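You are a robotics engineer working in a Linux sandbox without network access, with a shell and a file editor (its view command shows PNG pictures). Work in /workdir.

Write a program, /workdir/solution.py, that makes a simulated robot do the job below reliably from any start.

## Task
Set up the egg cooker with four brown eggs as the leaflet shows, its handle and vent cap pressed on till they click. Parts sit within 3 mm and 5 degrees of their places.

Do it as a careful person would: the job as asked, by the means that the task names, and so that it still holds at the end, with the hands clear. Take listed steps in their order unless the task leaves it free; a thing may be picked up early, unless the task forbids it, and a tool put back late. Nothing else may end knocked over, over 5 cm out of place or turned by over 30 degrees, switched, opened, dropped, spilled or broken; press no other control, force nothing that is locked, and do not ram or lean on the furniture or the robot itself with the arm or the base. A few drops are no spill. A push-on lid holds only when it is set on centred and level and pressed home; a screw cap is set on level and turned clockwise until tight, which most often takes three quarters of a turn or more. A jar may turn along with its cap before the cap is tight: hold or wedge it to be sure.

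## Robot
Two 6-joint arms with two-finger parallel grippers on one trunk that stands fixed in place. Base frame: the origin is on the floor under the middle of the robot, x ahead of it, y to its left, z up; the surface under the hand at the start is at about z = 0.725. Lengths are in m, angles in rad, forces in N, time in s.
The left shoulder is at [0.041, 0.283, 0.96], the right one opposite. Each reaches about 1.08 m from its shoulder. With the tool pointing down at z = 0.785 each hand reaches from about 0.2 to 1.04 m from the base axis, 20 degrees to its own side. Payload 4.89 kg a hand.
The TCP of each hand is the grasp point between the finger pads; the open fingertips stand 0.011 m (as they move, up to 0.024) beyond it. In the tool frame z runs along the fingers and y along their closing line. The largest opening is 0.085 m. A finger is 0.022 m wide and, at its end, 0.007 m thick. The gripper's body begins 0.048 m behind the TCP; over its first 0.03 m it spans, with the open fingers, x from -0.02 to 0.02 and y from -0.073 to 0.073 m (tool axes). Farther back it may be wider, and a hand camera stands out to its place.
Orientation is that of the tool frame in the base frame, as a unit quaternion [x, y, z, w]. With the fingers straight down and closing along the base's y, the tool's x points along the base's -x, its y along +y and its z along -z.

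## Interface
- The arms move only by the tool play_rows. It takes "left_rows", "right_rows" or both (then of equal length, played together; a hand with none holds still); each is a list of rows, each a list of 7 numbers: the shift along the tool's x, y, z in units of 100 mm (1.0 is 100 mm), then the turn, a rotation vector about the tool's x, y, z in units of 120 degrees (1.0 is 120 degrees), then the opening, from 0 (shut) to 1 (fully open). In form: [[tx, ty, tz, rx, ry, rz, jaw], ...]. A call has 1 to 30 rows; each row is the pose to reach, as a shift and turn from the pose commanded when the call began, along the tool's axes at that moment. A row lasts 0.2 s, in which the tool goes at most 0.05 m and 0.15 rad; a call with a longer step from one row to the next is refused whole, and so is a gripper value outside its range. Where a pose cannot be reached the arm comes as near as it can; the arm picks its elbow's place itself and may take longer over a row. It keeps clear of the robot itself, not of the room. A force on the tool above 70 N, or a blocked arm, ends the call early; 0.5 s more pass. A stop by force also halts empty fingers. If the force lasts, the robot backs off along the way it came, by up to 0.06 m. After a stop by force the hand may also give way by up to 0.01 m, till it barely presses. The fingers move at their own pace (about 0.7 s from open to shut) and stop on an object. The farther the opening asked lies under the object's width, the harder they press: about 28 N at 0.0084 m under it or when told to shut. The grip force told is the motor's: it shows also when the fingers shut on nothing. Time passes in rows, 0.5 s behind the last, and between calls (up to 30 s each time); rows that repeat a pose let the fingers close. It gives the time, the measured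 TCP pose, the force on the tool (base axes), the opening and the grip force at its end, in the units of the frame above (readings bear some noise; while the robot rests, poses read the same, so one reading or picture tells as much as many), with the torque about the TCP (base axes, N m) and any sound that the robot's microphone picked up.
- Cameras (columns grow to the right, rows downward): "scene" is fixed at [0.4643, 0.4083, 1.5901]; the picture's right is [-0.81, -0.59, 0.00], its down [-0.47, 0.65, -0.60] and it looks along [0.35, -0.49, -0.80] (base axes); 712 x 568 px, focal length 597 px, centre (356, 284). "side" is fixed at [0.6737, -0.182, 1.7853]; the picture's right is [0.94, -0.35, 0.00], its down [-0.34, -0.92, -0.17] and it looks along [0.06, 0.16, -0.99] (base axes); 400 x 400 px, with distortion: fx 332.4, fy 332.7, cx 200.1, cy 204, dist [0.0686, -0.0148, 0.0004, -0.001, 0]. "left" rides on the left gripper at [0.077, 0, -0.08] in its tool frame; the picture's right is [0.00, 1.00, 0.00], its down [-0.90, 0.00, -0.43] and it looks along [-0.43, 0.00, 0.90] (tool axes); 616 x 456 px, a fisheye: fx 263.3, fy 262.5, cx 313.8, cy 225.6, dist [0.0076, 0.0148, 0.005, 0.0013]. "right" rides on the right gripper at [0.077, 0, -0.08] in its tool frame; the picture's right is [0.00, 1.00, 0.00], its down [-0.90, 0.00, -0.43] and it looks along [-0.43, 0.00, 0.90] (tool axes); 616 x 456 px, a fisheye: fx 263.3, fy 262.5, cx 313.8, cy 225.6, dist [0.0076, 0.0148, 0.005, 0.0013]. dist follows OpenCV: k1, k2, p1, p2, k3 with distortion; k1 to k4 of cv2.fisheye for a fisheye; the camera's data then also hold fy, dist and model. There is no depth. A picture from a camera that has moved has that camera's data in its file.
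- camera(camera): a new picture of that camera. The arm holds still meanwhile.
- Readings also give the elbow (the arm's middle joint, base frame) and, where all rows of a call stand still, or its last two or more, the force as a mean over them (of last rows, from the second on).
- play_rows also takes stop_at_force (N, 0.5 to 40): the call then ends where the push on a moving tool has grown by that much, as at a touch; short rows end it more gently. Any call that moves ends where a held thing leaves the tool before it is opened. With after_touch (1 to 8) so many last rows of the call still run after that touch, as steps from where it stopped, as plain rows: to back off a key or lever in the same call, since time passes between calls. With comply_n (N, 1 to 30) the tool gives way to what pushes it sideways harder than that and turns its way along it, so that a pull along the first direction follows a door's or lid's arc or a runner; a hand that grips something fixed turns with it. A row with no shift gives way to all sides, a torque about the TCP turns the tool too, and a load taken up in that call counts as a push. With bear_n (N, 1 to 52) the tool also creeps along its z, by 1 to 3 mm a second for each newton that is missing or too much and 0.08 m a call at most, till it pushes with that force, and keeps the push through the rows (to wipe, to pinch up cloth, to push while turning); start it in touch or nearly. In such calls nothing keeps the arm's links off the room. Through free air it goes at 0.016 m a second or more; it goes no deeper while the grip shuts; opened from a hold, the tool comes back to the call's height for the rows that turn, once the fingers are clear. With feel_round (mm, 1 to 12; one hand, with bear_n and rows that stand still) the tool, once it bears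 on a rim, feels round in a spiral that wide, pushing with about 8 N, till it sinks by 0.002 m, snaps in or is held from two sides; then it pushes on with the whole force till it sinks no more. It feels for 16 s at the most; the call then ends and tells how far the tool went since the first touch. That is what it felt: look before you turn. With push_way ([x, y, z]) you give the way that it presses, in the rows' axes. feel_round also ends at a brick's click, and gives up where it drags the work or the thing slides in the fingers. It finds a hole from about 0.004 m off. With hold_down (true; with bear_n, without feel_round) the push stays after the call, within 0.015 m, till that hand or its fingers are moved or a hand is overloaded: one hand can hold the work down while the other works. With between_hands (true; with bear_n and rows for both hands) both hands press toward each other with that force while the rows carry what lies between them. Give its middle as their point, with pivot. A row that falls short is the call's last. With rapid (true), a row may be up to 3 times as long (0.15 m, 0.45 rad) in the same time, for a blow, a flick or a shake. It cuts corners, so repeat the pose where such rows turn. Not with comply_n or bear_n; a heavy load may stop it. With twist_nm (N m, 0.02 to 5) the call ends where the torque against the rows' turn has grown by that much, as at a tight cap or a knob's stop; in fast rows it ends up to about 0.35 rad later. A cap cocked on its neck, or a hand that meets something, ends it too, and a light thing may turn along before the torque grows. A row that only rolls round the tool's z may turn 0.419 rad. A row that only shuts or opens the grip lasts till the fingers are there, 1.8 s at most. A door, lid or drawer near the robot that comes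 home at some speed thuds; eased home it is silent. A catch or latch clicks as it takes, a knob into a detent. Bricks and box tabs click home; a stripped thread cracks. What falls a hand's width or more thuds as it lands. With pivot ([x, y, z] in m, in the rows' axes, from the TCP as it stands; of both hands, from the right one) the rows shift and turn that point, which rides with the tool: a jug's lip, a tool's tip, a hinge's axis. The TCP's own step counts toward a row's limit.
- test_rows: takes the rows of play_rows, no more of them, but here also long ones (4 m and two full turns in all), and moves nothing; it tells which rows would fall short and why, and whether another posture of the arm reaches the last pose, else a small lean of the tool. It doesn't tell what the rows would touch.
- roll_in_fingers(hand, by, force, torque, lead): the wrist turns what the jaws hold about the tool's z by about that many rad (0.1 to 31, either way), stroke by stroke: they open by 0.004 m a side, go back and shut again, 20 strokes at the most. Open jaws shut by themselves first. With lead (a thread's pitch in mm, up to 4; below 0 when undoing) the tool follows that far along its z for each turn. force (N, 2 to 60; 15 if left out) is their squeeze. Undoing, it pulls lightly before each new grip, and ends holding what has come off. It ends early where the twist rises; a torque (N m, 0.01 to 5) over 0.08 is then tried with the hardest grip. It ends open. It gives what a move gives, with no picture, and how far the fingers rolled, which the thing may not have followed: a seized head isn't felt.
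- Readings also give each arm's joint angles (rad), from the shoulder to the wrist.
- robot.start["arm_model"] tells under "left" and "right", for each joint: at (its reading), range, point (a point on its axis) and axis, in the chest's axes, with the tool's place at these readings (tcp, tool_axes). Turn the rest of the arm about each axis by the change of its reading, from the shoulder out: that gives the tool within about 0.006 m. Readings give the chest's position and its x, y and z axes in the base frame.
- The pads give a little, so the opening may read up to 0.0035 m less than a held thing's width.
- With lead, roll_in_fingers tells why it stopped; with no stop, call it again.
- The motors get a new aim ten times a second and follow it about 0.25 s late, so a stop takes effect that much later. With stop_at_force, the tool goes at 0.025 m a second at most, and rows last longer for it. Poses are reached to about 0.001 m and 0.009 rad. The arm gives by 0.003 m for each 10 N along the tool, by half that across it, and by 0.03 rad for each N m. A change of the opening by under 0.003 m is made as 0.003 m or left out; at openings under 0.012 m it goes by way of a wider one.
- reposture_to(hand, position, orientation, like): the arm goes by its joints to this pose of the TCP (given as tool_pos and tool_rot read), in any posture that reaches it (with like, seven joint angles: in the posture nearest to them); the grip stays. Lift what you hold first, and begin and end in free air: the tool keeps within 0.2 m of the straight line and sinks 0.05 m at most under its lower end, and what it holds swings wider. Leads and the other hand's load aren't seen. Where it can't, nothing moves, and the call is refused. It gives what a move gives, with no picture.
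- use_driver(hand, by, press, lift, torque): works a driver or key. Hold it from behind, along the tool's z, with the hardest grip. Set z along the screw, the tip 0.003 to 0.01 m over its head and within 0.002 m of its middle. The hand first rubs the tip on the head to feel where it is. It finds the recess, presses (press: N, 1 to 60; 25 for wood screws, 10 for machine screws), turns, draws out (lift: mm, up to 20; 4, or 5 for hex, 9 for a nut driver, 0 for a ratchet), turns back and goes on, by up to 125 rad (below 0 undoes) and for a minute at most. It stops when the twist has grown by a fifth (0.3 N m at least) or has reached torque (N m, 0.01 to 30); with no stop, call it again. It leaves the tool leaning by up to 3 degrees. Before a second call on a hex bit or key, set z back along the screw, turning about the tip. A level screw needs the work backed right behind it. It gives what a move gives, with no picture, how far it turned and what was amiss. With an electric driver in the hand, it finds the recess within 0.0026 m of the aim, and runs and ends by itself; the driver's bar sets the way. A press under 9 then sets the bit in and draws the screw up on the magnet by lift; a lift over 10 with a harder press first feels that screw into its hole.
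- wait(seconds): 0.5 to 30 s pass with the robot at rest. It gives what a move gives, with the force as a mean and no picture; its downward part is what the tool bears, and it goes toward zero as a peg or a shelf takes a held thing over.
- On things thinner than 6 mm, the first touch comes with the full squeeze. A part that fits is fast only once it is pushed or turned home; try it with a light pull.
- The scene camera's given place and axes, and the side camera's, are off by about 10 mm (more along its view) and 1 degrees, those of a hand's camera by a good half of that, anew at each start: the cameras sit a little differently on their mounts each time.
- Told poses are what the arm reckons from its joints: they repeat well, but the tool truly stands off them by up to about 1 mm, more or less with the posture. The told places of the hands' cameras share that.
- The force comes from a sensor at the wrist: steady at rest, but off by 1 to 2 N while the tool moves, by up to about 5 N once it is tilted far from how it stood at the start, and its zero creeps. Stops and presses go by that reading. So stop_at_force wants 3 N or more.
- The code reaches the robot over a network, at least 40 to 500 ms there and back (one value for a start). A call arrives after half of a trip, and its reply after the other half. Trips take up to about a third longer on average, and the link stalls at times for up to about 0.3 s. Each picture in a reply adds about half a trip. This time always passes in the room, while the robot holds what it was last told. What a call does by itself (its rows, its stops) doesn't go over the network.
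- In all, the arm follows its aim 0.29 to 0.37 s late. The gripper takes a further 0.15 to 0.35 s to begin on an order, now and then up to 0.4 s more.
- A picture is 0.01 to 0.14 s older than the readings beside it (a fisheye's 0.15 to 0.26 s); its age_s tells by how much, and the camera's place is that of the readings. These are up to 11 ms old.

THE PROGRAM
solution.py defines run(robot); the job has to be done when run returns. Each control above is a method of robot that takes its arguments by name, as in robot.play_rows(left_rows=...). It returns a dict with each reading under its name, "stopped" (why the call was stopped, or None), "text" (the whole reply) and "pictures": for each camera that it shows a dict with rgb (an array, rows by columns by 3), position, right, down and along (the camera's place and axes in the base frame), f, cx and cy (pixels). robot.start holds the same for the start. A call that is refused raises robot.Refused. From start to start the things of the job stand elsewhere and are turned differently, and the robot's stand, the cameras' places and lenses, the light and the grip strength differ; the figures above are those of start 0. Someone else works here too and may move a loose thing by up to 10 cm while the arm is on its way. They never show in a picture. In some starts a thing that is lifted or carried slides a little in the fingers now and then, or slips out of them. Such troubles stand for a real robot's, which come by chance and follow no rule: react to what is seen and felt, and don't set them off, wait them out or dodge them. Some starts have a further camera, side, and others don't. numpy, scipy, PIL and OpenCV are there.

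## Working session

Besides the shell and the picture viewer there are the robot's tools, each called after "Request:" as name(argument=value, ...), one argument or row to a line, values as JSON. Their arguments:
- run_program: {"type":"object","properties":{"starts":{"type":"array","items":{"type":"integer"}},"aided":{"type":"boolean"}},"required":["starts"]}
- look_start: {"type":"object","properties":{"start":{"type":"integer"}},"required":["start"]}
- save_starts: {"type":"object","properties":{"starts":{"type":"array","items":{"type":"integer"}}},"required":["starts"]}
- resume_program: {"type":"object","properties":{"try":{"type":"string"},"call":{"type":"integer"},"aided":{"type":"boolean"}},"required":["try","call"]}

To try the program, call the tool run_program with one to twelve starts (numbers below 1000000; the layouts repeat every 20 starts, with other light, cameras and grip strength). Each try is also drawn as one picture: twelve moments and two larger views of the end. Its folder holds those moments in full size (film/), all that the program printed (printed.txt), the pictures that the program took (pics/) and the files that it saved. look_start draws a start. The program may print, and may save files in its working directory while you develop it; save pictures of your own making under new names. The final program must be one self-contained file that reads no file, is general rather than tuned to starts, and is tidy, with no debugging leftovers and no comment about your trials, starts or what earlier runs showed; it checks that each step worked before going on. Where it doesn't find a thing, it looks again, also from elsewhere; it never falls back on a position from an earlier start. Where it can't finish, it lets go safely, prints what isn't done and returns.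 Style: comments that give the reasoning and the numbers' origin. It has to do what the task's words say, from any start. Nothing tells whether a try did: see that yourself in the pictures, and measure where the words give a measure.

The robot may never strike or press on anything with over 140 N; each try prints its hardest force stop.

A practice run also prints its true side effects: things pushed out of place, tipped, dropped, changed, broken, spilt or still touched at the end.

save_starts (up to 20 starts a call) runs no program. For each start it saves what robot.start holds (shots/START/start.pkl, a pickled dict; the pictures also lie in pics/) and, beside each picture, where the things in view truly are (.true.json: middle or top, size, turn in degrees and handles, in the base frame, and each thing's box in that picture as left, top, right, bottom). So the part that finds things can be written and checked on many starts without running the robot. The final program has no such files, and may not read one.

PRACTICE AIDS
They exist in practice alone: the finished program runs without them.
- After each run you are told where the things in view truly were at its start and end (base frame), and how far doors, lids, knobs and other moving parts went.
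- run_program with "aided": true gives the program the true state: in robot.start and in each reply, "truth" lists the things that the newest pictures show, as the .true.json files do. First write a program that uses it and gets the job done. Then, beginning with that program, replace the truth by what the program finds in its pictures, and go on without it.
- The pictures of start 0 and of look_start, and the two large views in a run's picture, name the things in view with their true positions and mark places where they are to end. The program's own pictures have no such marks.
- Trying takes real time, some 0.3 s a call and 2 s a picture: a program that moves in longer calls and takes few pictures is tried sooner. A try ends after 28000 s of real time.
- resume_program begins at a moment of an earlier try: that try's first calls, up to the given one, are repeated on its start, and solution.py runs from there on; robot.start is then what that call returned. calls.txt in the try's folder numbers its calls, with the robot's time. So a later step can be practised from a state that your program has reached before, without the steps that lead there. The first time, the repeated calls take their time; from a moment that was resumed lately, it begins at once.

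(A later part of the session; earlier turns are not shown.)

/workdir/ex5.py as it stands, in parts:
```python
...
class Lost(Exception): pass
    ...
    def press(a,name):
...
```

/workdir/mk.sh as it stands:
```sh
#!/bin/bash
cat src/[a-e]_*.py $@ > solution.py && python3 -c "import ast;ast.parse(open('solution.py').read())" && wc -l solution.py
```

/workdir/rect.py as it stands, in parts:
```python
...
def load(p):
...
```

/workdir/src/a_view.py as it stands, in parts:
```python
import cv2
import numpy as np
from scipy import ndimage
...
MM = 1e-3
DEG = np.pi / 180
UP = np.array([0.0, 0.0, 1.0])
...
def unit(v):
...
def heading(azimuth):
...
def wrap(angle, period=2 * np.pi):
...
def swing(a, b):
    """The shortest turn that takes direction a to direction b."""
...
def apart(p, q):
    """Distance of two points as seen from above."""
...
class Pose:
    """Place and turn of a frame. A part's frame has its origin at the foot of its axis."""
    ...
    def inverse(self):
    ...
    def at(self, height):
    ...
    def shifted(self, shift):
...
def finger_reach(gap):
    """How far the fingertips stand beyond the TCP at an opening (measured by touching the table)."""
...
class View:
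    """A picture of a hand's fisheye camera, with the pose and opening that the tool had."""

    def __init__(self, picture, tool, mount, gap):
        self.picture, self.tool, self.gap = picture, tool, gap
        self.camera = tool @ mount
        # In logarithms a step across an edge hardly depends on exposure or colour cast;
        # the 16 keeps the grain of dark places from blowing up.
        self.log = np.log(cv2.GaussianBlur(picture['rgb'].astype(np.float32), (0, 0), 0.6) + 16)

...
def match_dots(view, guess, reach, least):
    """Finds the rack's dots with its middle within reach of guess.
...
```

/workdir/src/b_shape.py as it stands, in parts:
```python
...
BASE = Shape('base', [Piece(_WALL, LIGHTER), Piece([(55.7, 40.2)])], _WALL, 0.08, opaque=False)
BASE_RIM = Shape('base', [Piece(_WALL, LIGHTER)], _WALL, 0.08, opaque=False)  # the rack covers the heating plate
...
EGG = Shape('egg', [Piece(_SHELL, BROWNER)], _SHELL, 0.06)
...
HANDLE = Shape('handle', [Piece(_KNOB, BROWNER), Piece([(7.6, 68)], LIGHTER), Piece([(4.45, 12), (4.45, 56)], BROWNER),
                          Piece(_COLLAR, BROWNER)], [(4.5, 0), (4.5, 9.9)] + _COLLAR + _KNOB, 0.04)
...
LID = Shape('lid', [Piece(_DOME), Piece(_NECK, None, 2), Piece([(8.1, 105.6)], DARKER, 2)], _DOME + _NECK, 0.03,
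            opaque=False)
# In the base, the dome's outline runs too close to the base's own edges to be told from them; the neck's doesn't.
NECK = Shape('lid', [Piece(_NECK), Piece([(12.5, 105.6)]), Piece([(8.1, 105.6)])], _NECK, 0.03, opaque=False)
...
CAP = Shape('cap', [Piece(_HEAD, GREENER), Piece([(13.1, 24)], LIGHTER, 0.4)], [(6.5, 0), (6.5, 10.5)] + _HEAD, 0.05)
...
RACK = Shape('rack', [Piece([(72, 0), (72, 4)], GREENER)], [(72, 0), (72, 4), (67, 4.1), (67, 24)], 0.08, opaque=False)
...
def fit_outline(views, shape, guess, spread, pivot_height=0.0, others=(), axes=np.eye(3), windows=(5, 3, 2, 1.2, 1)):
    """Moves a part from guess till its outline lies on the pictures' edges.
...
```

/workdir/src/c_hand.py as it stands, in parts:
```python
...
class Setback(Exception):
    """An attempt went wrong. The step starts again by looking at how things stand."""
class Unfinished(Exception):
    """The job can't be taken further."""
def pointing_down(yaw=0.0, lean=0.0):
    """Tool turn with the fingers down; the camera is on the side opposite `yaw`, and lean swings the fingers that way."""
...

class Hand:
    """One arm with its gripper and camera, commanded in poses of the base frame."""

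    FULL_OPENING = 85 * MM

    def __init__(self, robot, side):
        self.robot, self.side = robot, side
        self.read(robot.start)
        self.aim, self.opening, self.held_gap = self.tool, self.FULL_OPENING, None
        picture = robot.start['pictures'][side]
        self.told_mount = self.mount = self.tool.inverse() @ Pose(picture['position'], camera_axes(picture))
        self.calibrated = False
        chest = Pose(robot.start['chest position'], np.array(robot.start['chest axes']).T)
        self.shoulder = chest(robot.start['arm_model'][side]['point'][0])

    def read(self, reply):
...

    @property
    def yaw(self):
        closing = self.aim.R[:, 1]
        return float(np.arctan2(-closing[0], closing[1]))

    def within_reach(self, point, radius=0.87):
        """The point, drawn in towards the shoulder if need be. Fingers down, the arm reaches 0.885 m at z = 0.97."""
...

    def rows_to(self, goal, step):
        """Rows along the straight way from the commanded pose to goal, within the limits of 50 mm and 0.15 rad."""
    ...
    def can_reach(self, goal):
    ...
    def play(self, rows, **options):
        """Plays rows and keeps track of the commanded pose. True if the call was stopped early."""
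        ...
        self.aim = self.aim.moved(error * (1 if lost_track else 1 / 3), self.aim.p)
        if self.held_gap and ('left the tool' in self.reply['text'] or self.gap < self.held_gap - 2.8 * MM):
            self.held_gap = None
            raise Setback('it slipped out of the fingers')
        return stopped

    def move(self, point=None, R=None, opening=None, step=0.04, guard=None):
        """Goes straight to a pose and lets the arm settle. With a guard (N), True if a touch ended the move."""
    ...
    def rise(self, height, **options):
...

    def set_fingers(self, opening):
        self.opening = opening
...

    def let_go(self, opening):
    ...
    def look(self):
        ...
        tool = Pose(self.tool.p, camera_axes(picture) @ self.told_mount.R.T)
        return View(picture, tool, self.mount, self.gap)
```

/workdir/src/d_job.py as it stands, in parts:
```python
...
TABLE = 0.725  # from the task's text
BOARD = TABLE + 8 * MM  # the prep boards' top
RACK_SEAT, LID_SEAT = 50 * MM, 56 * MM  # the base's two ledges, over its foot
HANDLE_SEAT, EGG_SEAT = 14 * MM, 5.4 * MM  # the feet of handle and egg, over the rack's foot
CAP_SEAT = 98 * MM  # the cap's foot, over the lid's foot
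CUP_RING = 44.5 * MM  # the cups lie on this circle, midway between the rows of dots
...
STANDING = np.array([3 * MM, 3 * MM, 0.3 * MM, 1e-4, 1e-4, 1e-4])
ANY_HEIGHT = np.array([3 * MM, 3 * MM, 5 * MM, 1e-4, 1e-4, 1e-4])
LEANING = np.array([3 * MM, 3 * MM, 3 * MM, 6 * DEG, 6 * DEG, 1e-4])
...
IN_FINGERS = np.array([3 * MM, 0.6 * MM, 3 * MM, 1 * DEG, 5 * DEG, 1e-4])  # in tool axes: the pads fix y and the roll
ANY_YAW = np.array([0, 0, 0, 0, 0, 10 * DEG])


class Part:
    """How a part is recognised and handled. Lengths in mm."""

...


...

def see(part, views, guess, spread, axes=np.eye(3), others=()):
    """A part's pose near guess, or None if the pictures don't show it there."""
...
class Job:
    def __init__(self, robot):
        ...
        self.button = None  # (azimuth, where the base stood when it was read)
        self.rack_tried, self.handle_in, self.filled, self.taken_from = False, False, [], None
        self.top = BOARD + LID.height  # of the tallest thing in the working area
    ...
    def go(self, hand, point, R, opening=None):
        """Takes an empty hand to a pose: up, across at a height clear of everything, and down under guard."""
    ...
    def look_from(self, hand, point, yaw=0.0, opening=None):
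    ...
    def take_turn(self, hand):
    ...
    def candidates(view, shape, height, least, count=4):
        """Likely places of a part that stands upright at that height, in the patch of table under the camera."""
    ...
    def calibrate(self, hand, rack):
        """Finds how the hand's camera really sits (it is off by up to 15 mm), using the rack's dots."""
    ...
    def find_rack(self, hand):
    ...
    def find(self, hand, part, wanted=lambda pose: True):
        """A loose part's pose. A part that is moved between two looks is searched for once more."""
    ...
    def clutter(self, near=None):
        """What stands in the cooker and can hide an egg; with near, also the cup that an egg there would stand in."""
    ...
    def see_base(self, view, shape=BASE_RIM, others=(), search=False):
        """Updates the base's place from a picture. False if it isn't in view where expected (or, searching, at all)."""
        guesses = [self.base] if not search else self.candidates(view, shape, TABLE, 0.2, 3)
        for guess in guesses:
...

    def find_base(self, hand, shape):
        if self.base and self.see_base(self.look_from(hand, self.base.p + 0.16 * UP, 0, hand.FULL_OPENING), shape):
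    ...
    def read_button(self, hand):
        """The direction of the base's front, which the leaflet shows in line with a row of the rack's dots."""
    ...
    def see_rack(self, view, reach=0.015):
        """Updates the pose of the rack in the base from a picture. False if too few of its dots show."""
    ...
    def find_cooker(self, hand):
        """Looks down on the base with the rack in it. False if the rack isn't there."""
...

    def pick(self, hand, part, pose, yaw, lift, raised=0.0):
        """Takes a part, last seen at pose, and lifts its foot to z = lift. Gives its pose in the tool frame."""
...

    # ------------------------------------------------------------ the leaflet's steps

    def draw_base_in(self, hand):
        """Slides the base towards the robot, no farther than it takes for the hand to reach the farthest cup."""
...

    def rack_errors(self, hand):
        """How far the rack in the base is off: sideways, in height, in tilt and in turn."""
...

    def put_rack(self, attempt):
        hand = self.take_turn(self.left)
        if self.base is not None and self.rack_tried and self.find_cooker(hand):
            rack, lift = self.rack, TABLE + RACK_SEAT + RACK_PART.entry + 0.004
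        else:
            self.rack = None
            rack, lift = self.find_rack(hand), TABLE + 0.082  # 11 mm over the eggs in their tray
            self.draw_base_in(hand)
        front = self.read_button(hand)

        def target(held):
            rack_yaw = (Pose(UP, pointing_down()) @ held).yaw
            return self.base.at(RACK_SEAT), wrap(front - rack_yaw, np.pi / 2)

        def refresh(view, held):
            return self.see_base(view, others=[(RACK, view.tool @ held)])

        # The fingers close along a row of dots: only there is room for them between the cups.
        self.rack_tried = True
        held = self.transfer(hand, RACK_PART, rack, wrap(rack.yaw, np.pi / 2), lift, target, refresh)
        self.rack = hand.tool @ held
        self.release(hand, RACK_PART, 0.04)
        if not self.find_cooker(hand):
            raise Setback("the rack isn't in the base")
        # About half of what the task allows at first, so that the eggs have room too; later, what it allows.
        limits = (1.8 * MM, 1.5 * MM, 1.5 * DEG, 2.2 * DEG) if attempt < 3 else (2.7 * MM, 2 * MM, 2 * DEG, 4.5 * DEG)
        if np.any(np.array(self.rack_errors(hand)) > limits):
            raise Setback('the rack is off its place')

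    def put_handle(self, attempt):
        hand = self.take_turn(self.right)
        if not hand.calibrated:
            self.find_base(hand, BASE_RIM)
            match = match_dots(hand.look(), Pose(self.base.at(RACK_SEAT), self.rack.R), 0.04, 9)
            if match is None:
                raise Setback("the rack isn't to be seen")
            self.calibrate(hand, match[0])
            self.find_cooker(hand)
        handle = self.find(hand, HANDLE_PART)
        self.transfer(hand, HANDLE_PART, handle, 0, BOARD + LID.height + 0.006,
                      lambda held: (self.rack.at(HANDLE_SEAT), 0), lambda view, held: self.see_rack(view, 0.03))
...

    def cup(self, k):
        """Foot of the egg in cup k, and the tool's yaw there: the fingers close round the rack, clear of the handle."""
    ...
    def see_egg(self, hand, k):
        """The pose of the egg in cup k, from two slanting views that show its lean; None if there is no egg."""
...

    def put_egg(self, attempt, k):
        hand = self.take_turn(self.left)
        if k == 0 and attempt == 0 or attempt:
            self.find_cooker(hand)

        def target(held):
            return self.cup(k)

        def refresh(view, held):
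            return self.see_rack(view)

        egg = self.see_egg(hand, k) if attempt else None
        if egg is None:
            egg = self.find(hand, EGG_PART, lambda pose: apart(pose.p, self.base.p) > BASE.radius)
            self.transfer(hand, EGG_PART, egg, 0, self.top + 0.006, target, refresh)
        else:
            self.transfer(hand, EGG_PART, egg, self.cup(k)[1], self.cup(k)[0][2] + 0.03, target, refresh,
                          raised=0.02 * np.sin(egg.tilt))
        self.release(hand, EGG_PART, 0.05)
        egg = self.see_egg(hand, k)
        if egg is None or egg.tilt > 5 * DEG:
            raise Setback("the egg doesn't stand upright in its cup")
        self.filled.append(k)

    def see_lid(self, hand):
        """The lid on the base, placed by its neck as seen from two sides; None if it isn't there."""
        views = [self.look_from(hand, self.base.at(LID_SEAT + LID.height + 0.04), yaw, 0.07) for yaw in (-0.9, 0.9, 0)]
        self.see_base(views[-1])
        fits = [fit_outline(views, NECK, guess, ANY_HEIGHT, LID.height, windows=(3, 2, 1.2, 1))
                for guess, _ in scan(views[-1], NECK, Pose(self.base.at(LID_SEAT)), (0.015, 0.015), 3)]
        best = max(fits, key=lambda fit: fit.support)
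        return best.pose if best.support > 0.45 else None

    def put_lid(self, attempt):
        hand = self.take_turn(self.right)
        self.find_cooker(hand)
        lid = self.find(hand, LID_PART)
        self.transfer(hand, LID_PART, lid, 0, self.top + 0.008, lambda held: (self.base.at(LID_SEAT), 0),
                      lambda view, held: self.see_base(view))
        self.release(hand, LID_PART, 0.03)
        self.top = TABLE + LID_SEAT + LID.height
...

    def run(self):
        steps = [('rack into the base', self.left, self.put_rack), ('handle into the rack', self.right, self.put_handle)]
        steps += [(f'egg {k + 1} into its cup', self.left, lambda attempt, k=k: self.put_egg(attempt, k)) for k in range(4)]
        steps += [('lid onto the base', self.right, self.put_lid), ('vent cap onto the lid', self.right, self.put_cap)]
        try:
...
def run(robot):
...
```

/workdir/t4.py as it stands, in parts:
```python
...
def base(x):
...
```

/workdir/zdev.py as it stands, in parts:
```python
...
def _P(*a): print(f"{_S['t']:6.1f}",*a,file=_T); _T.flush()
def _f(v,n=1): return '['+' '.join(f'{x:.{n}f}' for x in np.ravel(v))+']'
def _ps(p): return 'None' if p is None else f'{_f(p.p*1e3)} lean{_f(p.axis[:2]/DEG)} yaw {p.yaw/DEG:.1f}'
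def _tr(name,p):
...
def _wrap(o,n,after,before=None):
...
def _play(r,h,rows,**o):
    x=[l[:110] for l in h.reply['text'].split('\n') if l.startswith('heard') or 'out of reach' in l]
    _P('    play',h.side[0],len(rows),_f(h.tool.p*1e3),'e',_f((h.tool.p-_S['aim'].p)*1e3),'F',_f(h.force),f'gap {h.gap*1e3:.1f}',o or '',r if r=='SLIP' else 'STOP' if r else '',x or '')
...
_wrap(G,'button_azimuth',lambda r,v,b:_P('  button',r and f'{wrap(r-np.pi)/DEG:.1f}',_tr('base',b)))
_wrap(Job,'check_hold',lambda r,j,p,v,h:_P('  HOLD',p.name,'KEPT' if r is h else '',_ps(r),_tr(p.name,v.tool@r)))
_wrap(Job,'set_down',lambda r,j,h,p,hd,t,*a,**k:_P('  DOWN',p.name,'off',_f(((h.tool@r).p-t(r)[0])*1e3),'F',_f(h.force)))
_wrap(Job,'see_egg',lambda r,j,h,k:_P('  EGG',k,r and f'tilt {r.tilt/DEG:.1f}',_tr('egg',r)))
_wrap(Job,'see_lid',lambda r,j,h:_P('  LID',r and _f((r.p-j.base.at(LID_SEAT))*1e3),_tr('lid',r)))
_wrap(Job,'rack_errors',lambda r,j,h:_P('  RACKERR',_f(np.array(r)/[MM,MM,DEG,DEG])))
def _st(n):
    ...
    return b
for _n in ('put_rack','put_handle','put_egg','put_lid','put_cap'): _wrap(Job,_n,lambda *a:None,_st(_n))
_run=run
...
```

```bash
cd /workdir; python3 - <<'EOF'
def sub(f,a,b,n=1):
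    s=open(f).read(); assert s.count(a)>=1,(f,a); open(f,'w').write(s.replace(a,b))
def between(f,a,b,new):
    s=open(f).read(); i=s.index(a); j=s.index(b,i); open(f,'w').write(s[:i]+new+s[j:])
B='src/b_shape.py'; C='src/c_hand.py'; D='src/d_job.py'; Z='zdev.py'
between(B,"# In the base, the dome's outline","\n_HEAD","")
sub(C,"        self.aim, self.opening, self.held_gap = self.tool, self.FULL_OPENING, None","        self.aim, self.opening, self.load = self.tool, self.FULL_OPENING, None")
sub(C,"""        if self.held_gap and ('left the tool' in self.reply['text'] or self.gap < self.held_gap - 2.8 * MM):
            self.held_gap = None
            raise Setback('it slipped out of the fingers')""","""        if self.load and ('left the tool' in self.reply['text'] or self.gap < self.load.gap - 2.8 * MM):
            name, self.load = self.load.part.name, None
            raise Setback(f'the {name} slipped out of the fingers')""")
sub(C,"        self.held_gap = None\n        self.set_fingers","        self.load = None\n        self.set_fingers")
sub(C,"    def set_fingers(self","""    def press(self, force, **options):
        \"\"\"Bears down with a force, then rests where the tool got to. True if a click was heard.\"\"\"
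        self.play(self.rows_to(self.aim, 1.0) * 5, bear_n=force, **options)
        clicked = any(line.startswith('heard') and ('snap' in line or 'click' in line)
                      for line in self.reply['text'].splitlines())
        # The commanded pose is left half a millimetre too deep for each newton of the push.
        rest, self.aim = self.aim, self.aim.shifted(0.5 * MM * force * self.aim.axis)
        self.move(rest.p)
        return clicked

    def set_fingers(self""")
sub(C,"class Hand:","""class Load:
    \"\"\"What a hand holds: the part, its pose in the tool frame, the fingers' gap, and where it was taken from.\"\"\"

    def __init__(self, part, held, gap, home):
        self.part, self.held, self.gap, self.home = part, held, gap, home


class Hand:""")
sub(C,"""    def within_reach""","""    @property
    def carried(self):
        \"\"\"The held part's pose in the base frame.\"\"\"
        return self.tool @ self.load.held

    def within_reach""")
sub(C,"        return View(picture, tool, self.mount, self.gap)","        return View(picture, tool, self.mount, self.gap, self.calibrated)")
sub('src/a_view.py',"""    def __init__(self, picture, tool, mount, gap):
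        self.picture, self.tool, self.gap = picture, tool, gap""","""    def __init__(self, picture, tool, mount, gap, calibrated=True):
        self.picture, self.tool, self.gap, self.calibrated = picture, tool, gap, calibrated""")

sub(D,"self.rack_tried, self.handle_in, self.filled, self.taken_from = False, False, [], None","self.rack_tried, self.handle_in, self.filled = False, False, []")
between(D,"        guesses = [self.base] if not search","    def find_base",'''        # Before its calibration a camera is off by up to 15 mm, in height too.
        spread, windows = (STANDING, (5, 3, 2, 1.2, 1)) if view.calibrated else (ANY_HEIGHT * 3, (14, 9, 5, 3, 2, 1))
        for guess in self.candidates(view, shape, TABLE, 0.2, 3) if search else [self.base]:
            fit = fit_outline([view], shape, guess, spread, others=others, windows=windows)
            if fit.support > 0.6 and fit.seen > 0.35:
                self.base = Pose([*fit.pose.p[:2], TABLE])
                return True
        return False

''')
between(D,"    def pick(self","    # ------------------------------------------------------------ the leaflet",'''    def pick(self, hand, part, pose, yaw, lift):
        """Takes a part, last seen at pose, and lifts its foot to z = lift."""
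        axis = pose.axis if pose.tilt > 1.2 * DEG else UP
        for lean in np.arange(0, 25, 8) * DEG:  # leaning the fingers outward gains reach
            R = swing(UP, axis) @ pointing_down(yaw, lean)
            if hand.can_reach(Pose([*pose.p[:2], lift + part.grip], R)):
                break
        else:
            raise Unfinished(f'the {part.name} is out of reach')

        def grasp_point(p):
            return p.at(part.grip - 0.012) - 0.012 * R[:, 2]

        # The part may be moved at any time, so it is checked just above it and again with the fingers round it.
        self.go(hand, grasp_point(pose) - 0.036 * R[:, 2], R, part.opening)
        for height in (0.036, 0):
            again = see(part, [hand.look()], pose, STANDING, others=self.clutter(pose))
            if again is None or apart(again.p, pose.p) > 5 * MM:
                raise Setback(f'the {part.name} is no longer where it was seen')
            pose = self.seen[part.name] = again
            off_centre = apart(grasp_point(pose), hand.tool.p) > 1.5 * MM
            if (height or off_centre) and hand.move(grasp_point(pose), step=0.005, guard=4):
                raise Setback(f'a finger touched something beside the {part.name}')
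        self.grip(hand, part, pose)
        hand.move(hand.aim.p + 0.02 * axis, step=0.005)  # straight out of its holder first
        self.lift(hand, lift)

    @staticmethod
    def grip(hand, part, pose):
        hand.set_fingers(part.squeeze)
        if abs(hand.gap - part.width) > 2.8 * MM:
            raise Setback(f'the fingers shut at {hand.gap / MM:.0f} mm, which is not the width of the {part.name}')
        held = hand.tool.inverse() @ pose
        held = held.shifted([0, -held.at(part.middle)[1], 0])  # the fingers centre what they shut on
        hand.load = Load(part, held, hand.gap, hand.tool @ held)

    @staticmethod
    def lift(hand, height):
        hand.rise(height + hand.tool.p[2] - hand.carried.p[2], step=0.012)

    def check_hold(self, hand):
        """Takes a picture, and updates from it the pose of the held part, which may have slid. Gives the picture.

        A change within the error of the fit is ignored: the place where the part was gripped is known better.
        """
        view, part, others = hand.look(), hand.load.part, self.clutter()
        guess = view.tool @ hand.load.held
        if part is RACK_PART:
            pose = see(part, [view], guess, LEANING)
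        else:
            starts = (guess.shifted(view.tool.R @ [x, 0, z] * 5 * MM) for x, z in SLIDES)
            pose = next(filter(None, (see(part, [view], at, IN_FINGERS, view.tool.R, others) for at in starts)), None)
            if pose and np.arccos(min(pose.axis @ guess.axis, 1)) < part.lean_error:
                slid = guess.shifted(pose.at(part.middle) - guess.at(part.middle))
                pose = see(part, [view], slid, IN_FINGERS * [1, 1, 1, 0.01, 0.01, 1], view.tool.R, others) or slid
                if np.linalg.norm(pose.p - guess.p) < part.shift_error:
                    pose = None
        if pose:
            hand.load.held = view.tool.inverse() @ pose
        return view

    def set_down(self, hand, target, refresh):
        """Carries the held part to its place and lowers it till it touches there.

        target() gives the place of its foot and the tool's yaw; refresh(view) updates what that rests on and is
        False if the picture doesn't show it.
        """
        part, carry = hand.load.part, hand.carried.p[2]

        def over(height):
            place, yaw = target()
            R = pointing_down(yaw)
            R = swing(R @ hand.load.held.axis, UP) @ R
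            return np.r_[place[:2], height] - R @ hand.load.held.p, R

        for _ in range(4):
            for _ in range(4):
                aimed = over(carry)
                hand.move(*aimed, step=0.03)
                if not refresh(self.check_hold(hand)):
                    self.search_while_holding(hand)
                elif apart(over(carry)[0], aimed[0]) < 0.01:
                    break
            else:
                raise Setback(f"the {part.name}'s place isn't to be seen")
            before = target()[0]
            if apart(over(carry)[0], hand.aim.p) > 2 * MM:
                hand.move(*over(carry))
            seat = before[2]
            if not hand.move(*over(seat + part.entry), step=0.01, guard=4):
                # An egg hides most dots from this close; there the look from above has to do.
                if (refresh(self.check_hold(hand)) or part is EGG_PART) and apart(target()[0], before) < 3 * MM:
                    hand.move(*over(seat + part.entry - 3 * MM))
                    if hand.move(*over(seat - 5 * MM), step=0.002, guard=3.5) and self.settle(hand, seat):
                        return
            self.lift(hand, carry)
        raise Setback(f"the {part.name} doesn't go into its place")

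    def settle(self, hand, seat):
        """After the touch: True if the held part is down on its seat, if need be after feeling round for the way in."""
        part = hand.load.part
        self.check_hold(hand)
        if part.feels and seat + part.caught < hand.carried.p[2]:
            hand.press(8, feel_round=5)
            self.check_hold(hand)
        return hand.carried.p[2] < seat + part.caught

    def search_while_holding(self, hand):
        """Looks for a base that was moved, from places where the load doesn't hide it."""
        side, shape = np.sign(hand.shoulder[1]), hand.load.part.shape
        for shift in ([0, 0, 0], [0.02, 0.14 * side, 0], [-0.1, 0.05 * side, 0]):
            if any(shift):
                hand.move(hand.within_reach(np.r_[(self.base.p + shift)[:2], hand.aim.p[2]]), step=0.03)
            view, old = hand.look(), self.base
            if self.see_base(view, others=[(shape, hand.carried)] * (shape is not LID), search=True):
                self.rack = self.rack and self.rack.shifted(self.base.p - old.p)
                return

    @staticmethod
    def press_home(hand):
        """Presses straight down, harder each time, till the click is heard. Push fits take 6 to 30 N."""
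        if not any(hand.press(force) for force in (14, 22, 30, 36)):
            raise Setback(f"the {hand.load.part.name} didn't click")

    @staticmethod
    def release(hand, clearance):
        hand.let_go(min(hand.load.part.opening, hand.load.part.width + 0.012))
        hand.move(hand.aim.p - clearance * hand.aim.R[:, 2], step=0.015)

    def free_hand(self, hand):
        """After a setback: sets down what the hand still holds where it was taken from, opens, and lifts clear."""
        if hand.load:
            home = hand.load.home @ hand.load.held.inverse()
            try:
                self.lift(hand, self.top + 0.006)
                hand.move([*home.p[:2], hand.aim.p[2]], home.R, step=0.03)
                hand.move(home.p - 0.005 * UP, step=0.005, guard=4)
            except Setback:
                pass
        hand.let_go(min(max(hand.opening, hand.gap + 0.01), hand.FULL_OPENING))
        hand.rise(self.top + 0.036, step=0.015)

''')
sub(D,"ANY_YAW = np.array([0, 0, 0, 0, 0, 10 * DEG])\n","ANY_YAW = np.array([0, 0, 0, 0, 0, 10 * DEG])\nSLIDES = ((0, 0), (0, -1), (0, 1), (1, 0), (-1, 0), (0, -2), (0, 2))  # where to try a lost fit again, in 5 mm (x, z)\n")
between(D,"class Part:","def see(",'''@dataclass(eq=False)
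class Part:
    """How a part is recognised and handled."""
    shape: Shape
    rests: float  # z of its foot where it is laid out
    grip: float  # the TCP's height over the foot, with the fingertips 2 to 3 mm clear of what is below
    width: float
    opening: float
    entry: float  # at this height over its seat it is still clear of the rim that takes it
    caught: float  # a touch higher than this over its seat is on that rim
    score: float  # least value of scan; clutter mostly stays below it
    support: float = 0.0  # least support of an outline fit, likewise
    shift_error: float = 0.0  # a fit of the part in the fingers can be off by this much
    lean_error: float = 2 * DEG
    squeeze: float = 0.0  # the opening asked for when gripping
    feels: bool = True  # whether it may feel for its way in

    @property
    def name(self):
        return self.shape.name

    @property
    def middle(self):
        """The height at which the pads hold it."""
        return min(self.grip, self.shape.height) - 0.012


# Feeling round would turn the rack and roll an egg. An egg is squeezed by 4 mm only: about half the gripper's force.
RACK_PART = Part(RACK, BOARD, grip=0.031, width=0.018, opening=0.026, entry=0.018, caught=0.003, score=0.35,
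                 feels=False)
HANDLE_PART = Part(HANDLE, BOARD + 0.002, grip=0.074, width=0.019, opening=0.04, entry=0.015, caught=0.006, score=0.2,
                   support=0.55, shift_error=0.0015)
EGG_PART = Part(EGG, BOARD + 0.0053, grip=0.044, width=0.0415, opening=0.056, entry=0.014, caught=0.003, score=0.4,
                support=0.62, shift_error=0.0016, lean_error=7 * DEG, squeeze=0.037, feels=False)
LID_PART = Part(LID, BOARD, grip=0.116, width=0.0248, opening=0.05, entry=0.013, caught=0.0045, score=0.3,
                support=0.6, shift_error=0.0028)
CAP_PART = Part(CAP, BOARD, grip=0.0335, width=0.032, opening=0.05, entry=0.014, caught=0.004, score=0.4, support=0.4)


''')
sub('src/a_view.py',"import cv2\n","from dataclasses import dataclass\n\nimport cv2\n")
between(D,"    def draw_base_in","    def rack_errors",'''    def draw_base_in(self):
        """Slides the base towards the robot, no farther than it takes for the left hand to reach the farthest cup."""
        reach = 0.905 - CUP_RING - 5 * MM  # fingers down, an arm reaches 0.905 m at the height eggs are carried
        shoulder = self.left.shoulder
        for _ in range(4):
            self.find_base(self.take_turn(self.left), BASE)
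            if apart(self.base.p, shoulder) < reach + 8 * MM:
                return
            x, y = self.base.p[:2]
            goal = shoulder[0] + np.sqrt(max(reach ** 2 - (y - shoulder[1]) ** 2, 0.3))
            # Shut fingers go inside, 8 mm over the heating plate, and meet the near wall 62 mm from the middle.
            inside = np.array([x - 0.035, y, TABLE + 0.072])
            hand = self.left if apart(inside, shoulder) < 0.905 else self.take_turn(self.right)
            self.go(hand, inside + 0.053 * UP, pointing_down(), 0)
            if not self.see_base(hand.look()) or apart(self.base.p, (x, y)) > 0.015:
                continue
            self.go(hand, inside, pointing_down())
            hand.move([goal - 0.062, y, inside[2]], step=0.005, guard=15)
            hand.move(hand.aim.p + [0.015, 0, 0.005])
            self.base = Pose([hand.aim.p[0] + 0.047, y, TABLE])
        raise Setback("the base doesn't come within reach")

''')
between(D,"    def put_rack","    def cup(self",'''    def put_rack(self, attempt):
        hand = self.take_turn(self.left)
        # About half of what the task allows at first, so that the eggs have room too; later, what it allows.
        limits = (1.8 * MM, 1.5 * MM, 1.5 * DEG, 2.2 * DEG) if attempt < 3 else (2.7 * MM, 2 * MM, 2 * DEG, 4.5 * DEG)
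        if self.rack and self.find_cooker(hand):
            if np.all(np.array(self.rack_errors(hand)) < limits):
                return
            rack, lift = self.rack, TABLE + RACK_SEAT + RACK_PART.entry + 0.004
        else:
            self.rack = None
            rack, lift = self.find_rack(hand), TABLE + 0.082  # 11 mm over the eggs in their tray
            if self.button is None:
                self.draw_base_in()
        front = self.read_button(hand)

        def target():
            if apart(self.base.p, hand.shoulder) > 0.9:
                raise Setback('the base has been moved out of reach')
            return self.base.at(RACK_SEAT), wrap(front - (Pose(UP, pointing_down()) @ hand.load.held).yaw, np.pi / 2)

        def refresh(view):
            self.rack = hand.carried
            return self.see_base(view, others=[(RACK, hand.carried)])

        # The fingers close along a row of dots: only there is room for them between the cups.
        self.pick(hand, RACK_PART, rack, wrap(rack.yaw, np.pi / 2), lift)
        self.set_down(hand, target, refresh)
        self.rack = hand.carried
        self.release(hand, 0.04)
        if not self.find_cooker(hand):
            raise Setback("the rack isn't in the base")
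        if np.any(np.array(self.rack_errors(hand)) > limits):
            raise Setback('the rack is off its place')

    def centre_rack(self, hand):
        """Slides the rack to the middle of its play in the base, by the handle that the hand holds in it."""
        for _ in range(3):
            view = hand.look()
            if not (self.see_rack(view) and self.see_base(view)) or not 0.9 * MM < apart(self.rack.p, self.base.p):
                return
            hand.move(hand.aim.p + (self.base.p - self.rack.p) * [1, 1, 0])

    def put_handle(self, attempt):
        hand = self.take_turn(self.right)
        if not hand.calibrated:
            if attempt:
                self.find_base(hand, BASE_RIM)
            view = self.look_from(hand, self.base.p + 0.17 * UP, 0, hand.FULL_OPENING)
            match = match_dots(view, Pose(self.base.at(RACK_SEAT), self.rack.R), 0.12, 9)
            if match is None:
                raise Setback("the rack isn't to be seen")
            self.rack = self.calibrate(hand, match[0])
            self.base = Pose([*self.rack.p[:2], TABLE])
        self.pick(hand, HANDLE_PART, self.find(hand, HANDLE_PART), 0, self.top + 0.006)
        self.set_down(hand, lambda: (self.rack.at(HANDLE_SEAT), 0), lambda view: self.see_rack(view, 0.03))
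        self.centre_rack(hand)
        self.press_home(hand)
        self.handle_in, self.top = True, TABLE + RACK_SEAT + HANDLE_SEAT + HANDLE.height
        self.release(hand, 0.04)

''')
between(D,"    def put_egg","    def run(self",'''    def put_egg(self, attempt, k):
        hand = self.take_turn(self.left)
        if (k == 0 or attempt) and not self.find_cooker(hand):
            raise Setback("the rack isn't to be seen")
        egg = self.see_egg(hand, k) if attempt else None
        if egg is None:
            egg = self.find(hand, EGG_PART, lambda pose: apart(pose.p, self.base.p) > BASE.radius)
            self.pick(hand, EGG_PART, egg, 0, self.top + 0.006)
        elif egg.tilt > 4 * DEG:
            self.pick(hand, EGG_PART, egg, self.cup(k)[1], self.cup(k)[0][2] + 0.03)
        if hand.load:
            self.set_down(hand, lambda: self.cup(k), self.see_rack)
            self.release(hand, 0.05)
            egg = self.see_egg(hand, k)
            if egg is None or egg.tilt > 4 * DEG:
                raise Setback("the egg doesn't stand upright in its cup")
        self.filled.append(k)

    def true_up_rack(self, attempt):
        """Setting the eggs down may have nudged the rack to the edge of its play."""
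        hand = self.take_turn(self.right)
        if not self.find_cooker(hand):
            raise Setback("the rack isn't to be seen")
        if apart(self.rack.p, self.base.p) > 1.9 * MM:
            handle = Pose(self.rack.at(HANDLE_SEAT))
            self.go(hand, handle.at(HANDLE_PART.grip + 0.005), pointing_down(self.cup(0)[1] + 45 * DEG), 0.03)
            self.grip(hand, HANDLE_PART, handle)
            self.centre_rack(hand)
            self.release(hand, 0.04)

    def lid_is_down(self, hand):
        """Touches the lid's neck with shut fingers: a lid caught on the rim stands 4 mm or more too high."""
        level = TABLE + LID_SEAT + LID.height + finger_reach(0)
        self.go(hand, [*self.lid.p[:2], level + 0.012], pointing_down(), 0)
        touched = hand.move([*self.lid.p[:2], level - 0.005], step=0.002, guard=3.5)
        error = hand.tool.p[2] - level
        hand.rise(level + 0.015)
        if not touched:
            raise Setback("the lid isn't on the base")
        return error < 2 * MM

    def put_lid(self, attempt):
        hand = self.take_turn(self.right)
        if self.lid is None:
            self.pick(hand, LID_PART, self.find(hand, LID_PART), 0, self.top + 0.008)
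            self.set_down(hand, lambda: (self.base.at(LID_SEAT), 0), self.see_base)
        else:
            self.go(hand, self.lid.at(LID_PART.grip + 0.003), pointing_down(), LID_PART.opening)
            self.grip(hand, LID_PART, self.lid)
            hand.press(8, feel_round=7)
        self.lid, self.top = hand.carried, TABLE + LID_SEAT + LID.height
        self.release(hand, 0.03)
        if not self.lid_is_down(hand):
            raise Setback('the lid is caught on the rim')

    def put_cap(self, attempt):
        hand = self.take_turn(self.right)
        # The lid has about 1 mm of play in the base; the fingers' last place on its neck tells which way it lies.
        offset = (self.lid.p - self.base.p) * [1, 1, 0]
        neck = unit(offset) * min(np.linalg.norm(offset) / 2, MM) + (LID_SEAT + CAP_SEAT) * UP
        cap = self.find(hand, CAP_PART, lambda pose: apart(pose.p, self.base.p) > BASE.radius)
        self.pick(hand, CAP_PART, cap, 0, self.top + 0.012)
        self.set_down(hand, lambda: (self.base.p + neck, 0), lambda view: self.see_base(view, others=[(CAP, hand.carried)]))
        self.press_home(hand)
        self.top = TABLE + LID_SEAT + CAP_SEAT + CAP.height
        self.release(hand, 0.04)
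        view = hand.look()
        self.see_base(view)
        cap = see(CAP_PART, [view], Pose(self.base.p + neck), LEANING)
        if cap is None or np.linalg.norm(cap.p - self.base.at(LID_SEAT + CAP_SEAT)) > 3 * MM:
            raise Unfinished("the cap clicked, but doesn't look to be in its place")

''')
sub(D,"        steps += [('lid onto the base'","        steps += [('rack centred', self.right, self.true_up_rack)]\n        steps += [('lid onto the base'")
sub(D,"self.rack_tried, self.handle_in, self.filled = False, False, []","self.handle_in, self.filled = False, []")
# shim
between(Z,"_wrap(Job,'check_hold'","_wrap(Job,'see_egg'",'''_wrap(Job,'check_hold',lambda r,j,h:_P('  HOLD',h.load.part.name,_ps(h.load.held),_tr(h.load.part.name,h.carried)))
_wrap(Job,'settle',lambda r,j,h,seat:_P('  DOWN',h.load.part.name,r,'z',_f((h.carried.p[2]-seat)*1e3),'F',_f(h.force)))
def _inject(r,j,h,t,f): pass
''')
between(Z,"_wrap(Job,'see_lid'","_wrap(Job,'rack_errors'","_wrap(Job,'lid_is_down',lambda r,j,h:_P('  LID',r))\n")
sub(Z,"'put_lid','put_cap')","'true_up_rack','put_lid','put_cap')")
sub(Z,"if l.startswith('heard') or","if l.startswith('heard') or 'feel' in l or 'felt' in l or")
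EOF
cat > zinj.py <<'EOF'

# ======== experiment: aim beside the place on purpose, to try the ways back
_sd=Job.set_down
def _sd2(j,h,target,refresh):
    n=h.load.part.name
    if n not in ('handle','lid','cap'): return _sd(j,h,target,refresh)
    g=np.random.default_rng(int(abs(j.left.robot.start['left_tool_pos'][0]*1e4+j.base.p[0]*1e5))+len(n)); d=heading(g.uniform(0,6.3))*g.uniform(1.5,4)*MM
    _P('INJECT',n,_f(d*1e3),_f(np.linalg.norm(d)*1e3))
    return _sd(j,h,lambda:(target()[0]+d,target()[1]),refresh)
Job.set_down=_sd2
EOF
./mk.sh zdev.py zinj.py; python3 -m pyflakes solution.py 2>&1 | head; python3 -c "import solution" ; rm -f trace.txt
```

```text
1340 solution.py
python3.13: No module named pyflakes
```

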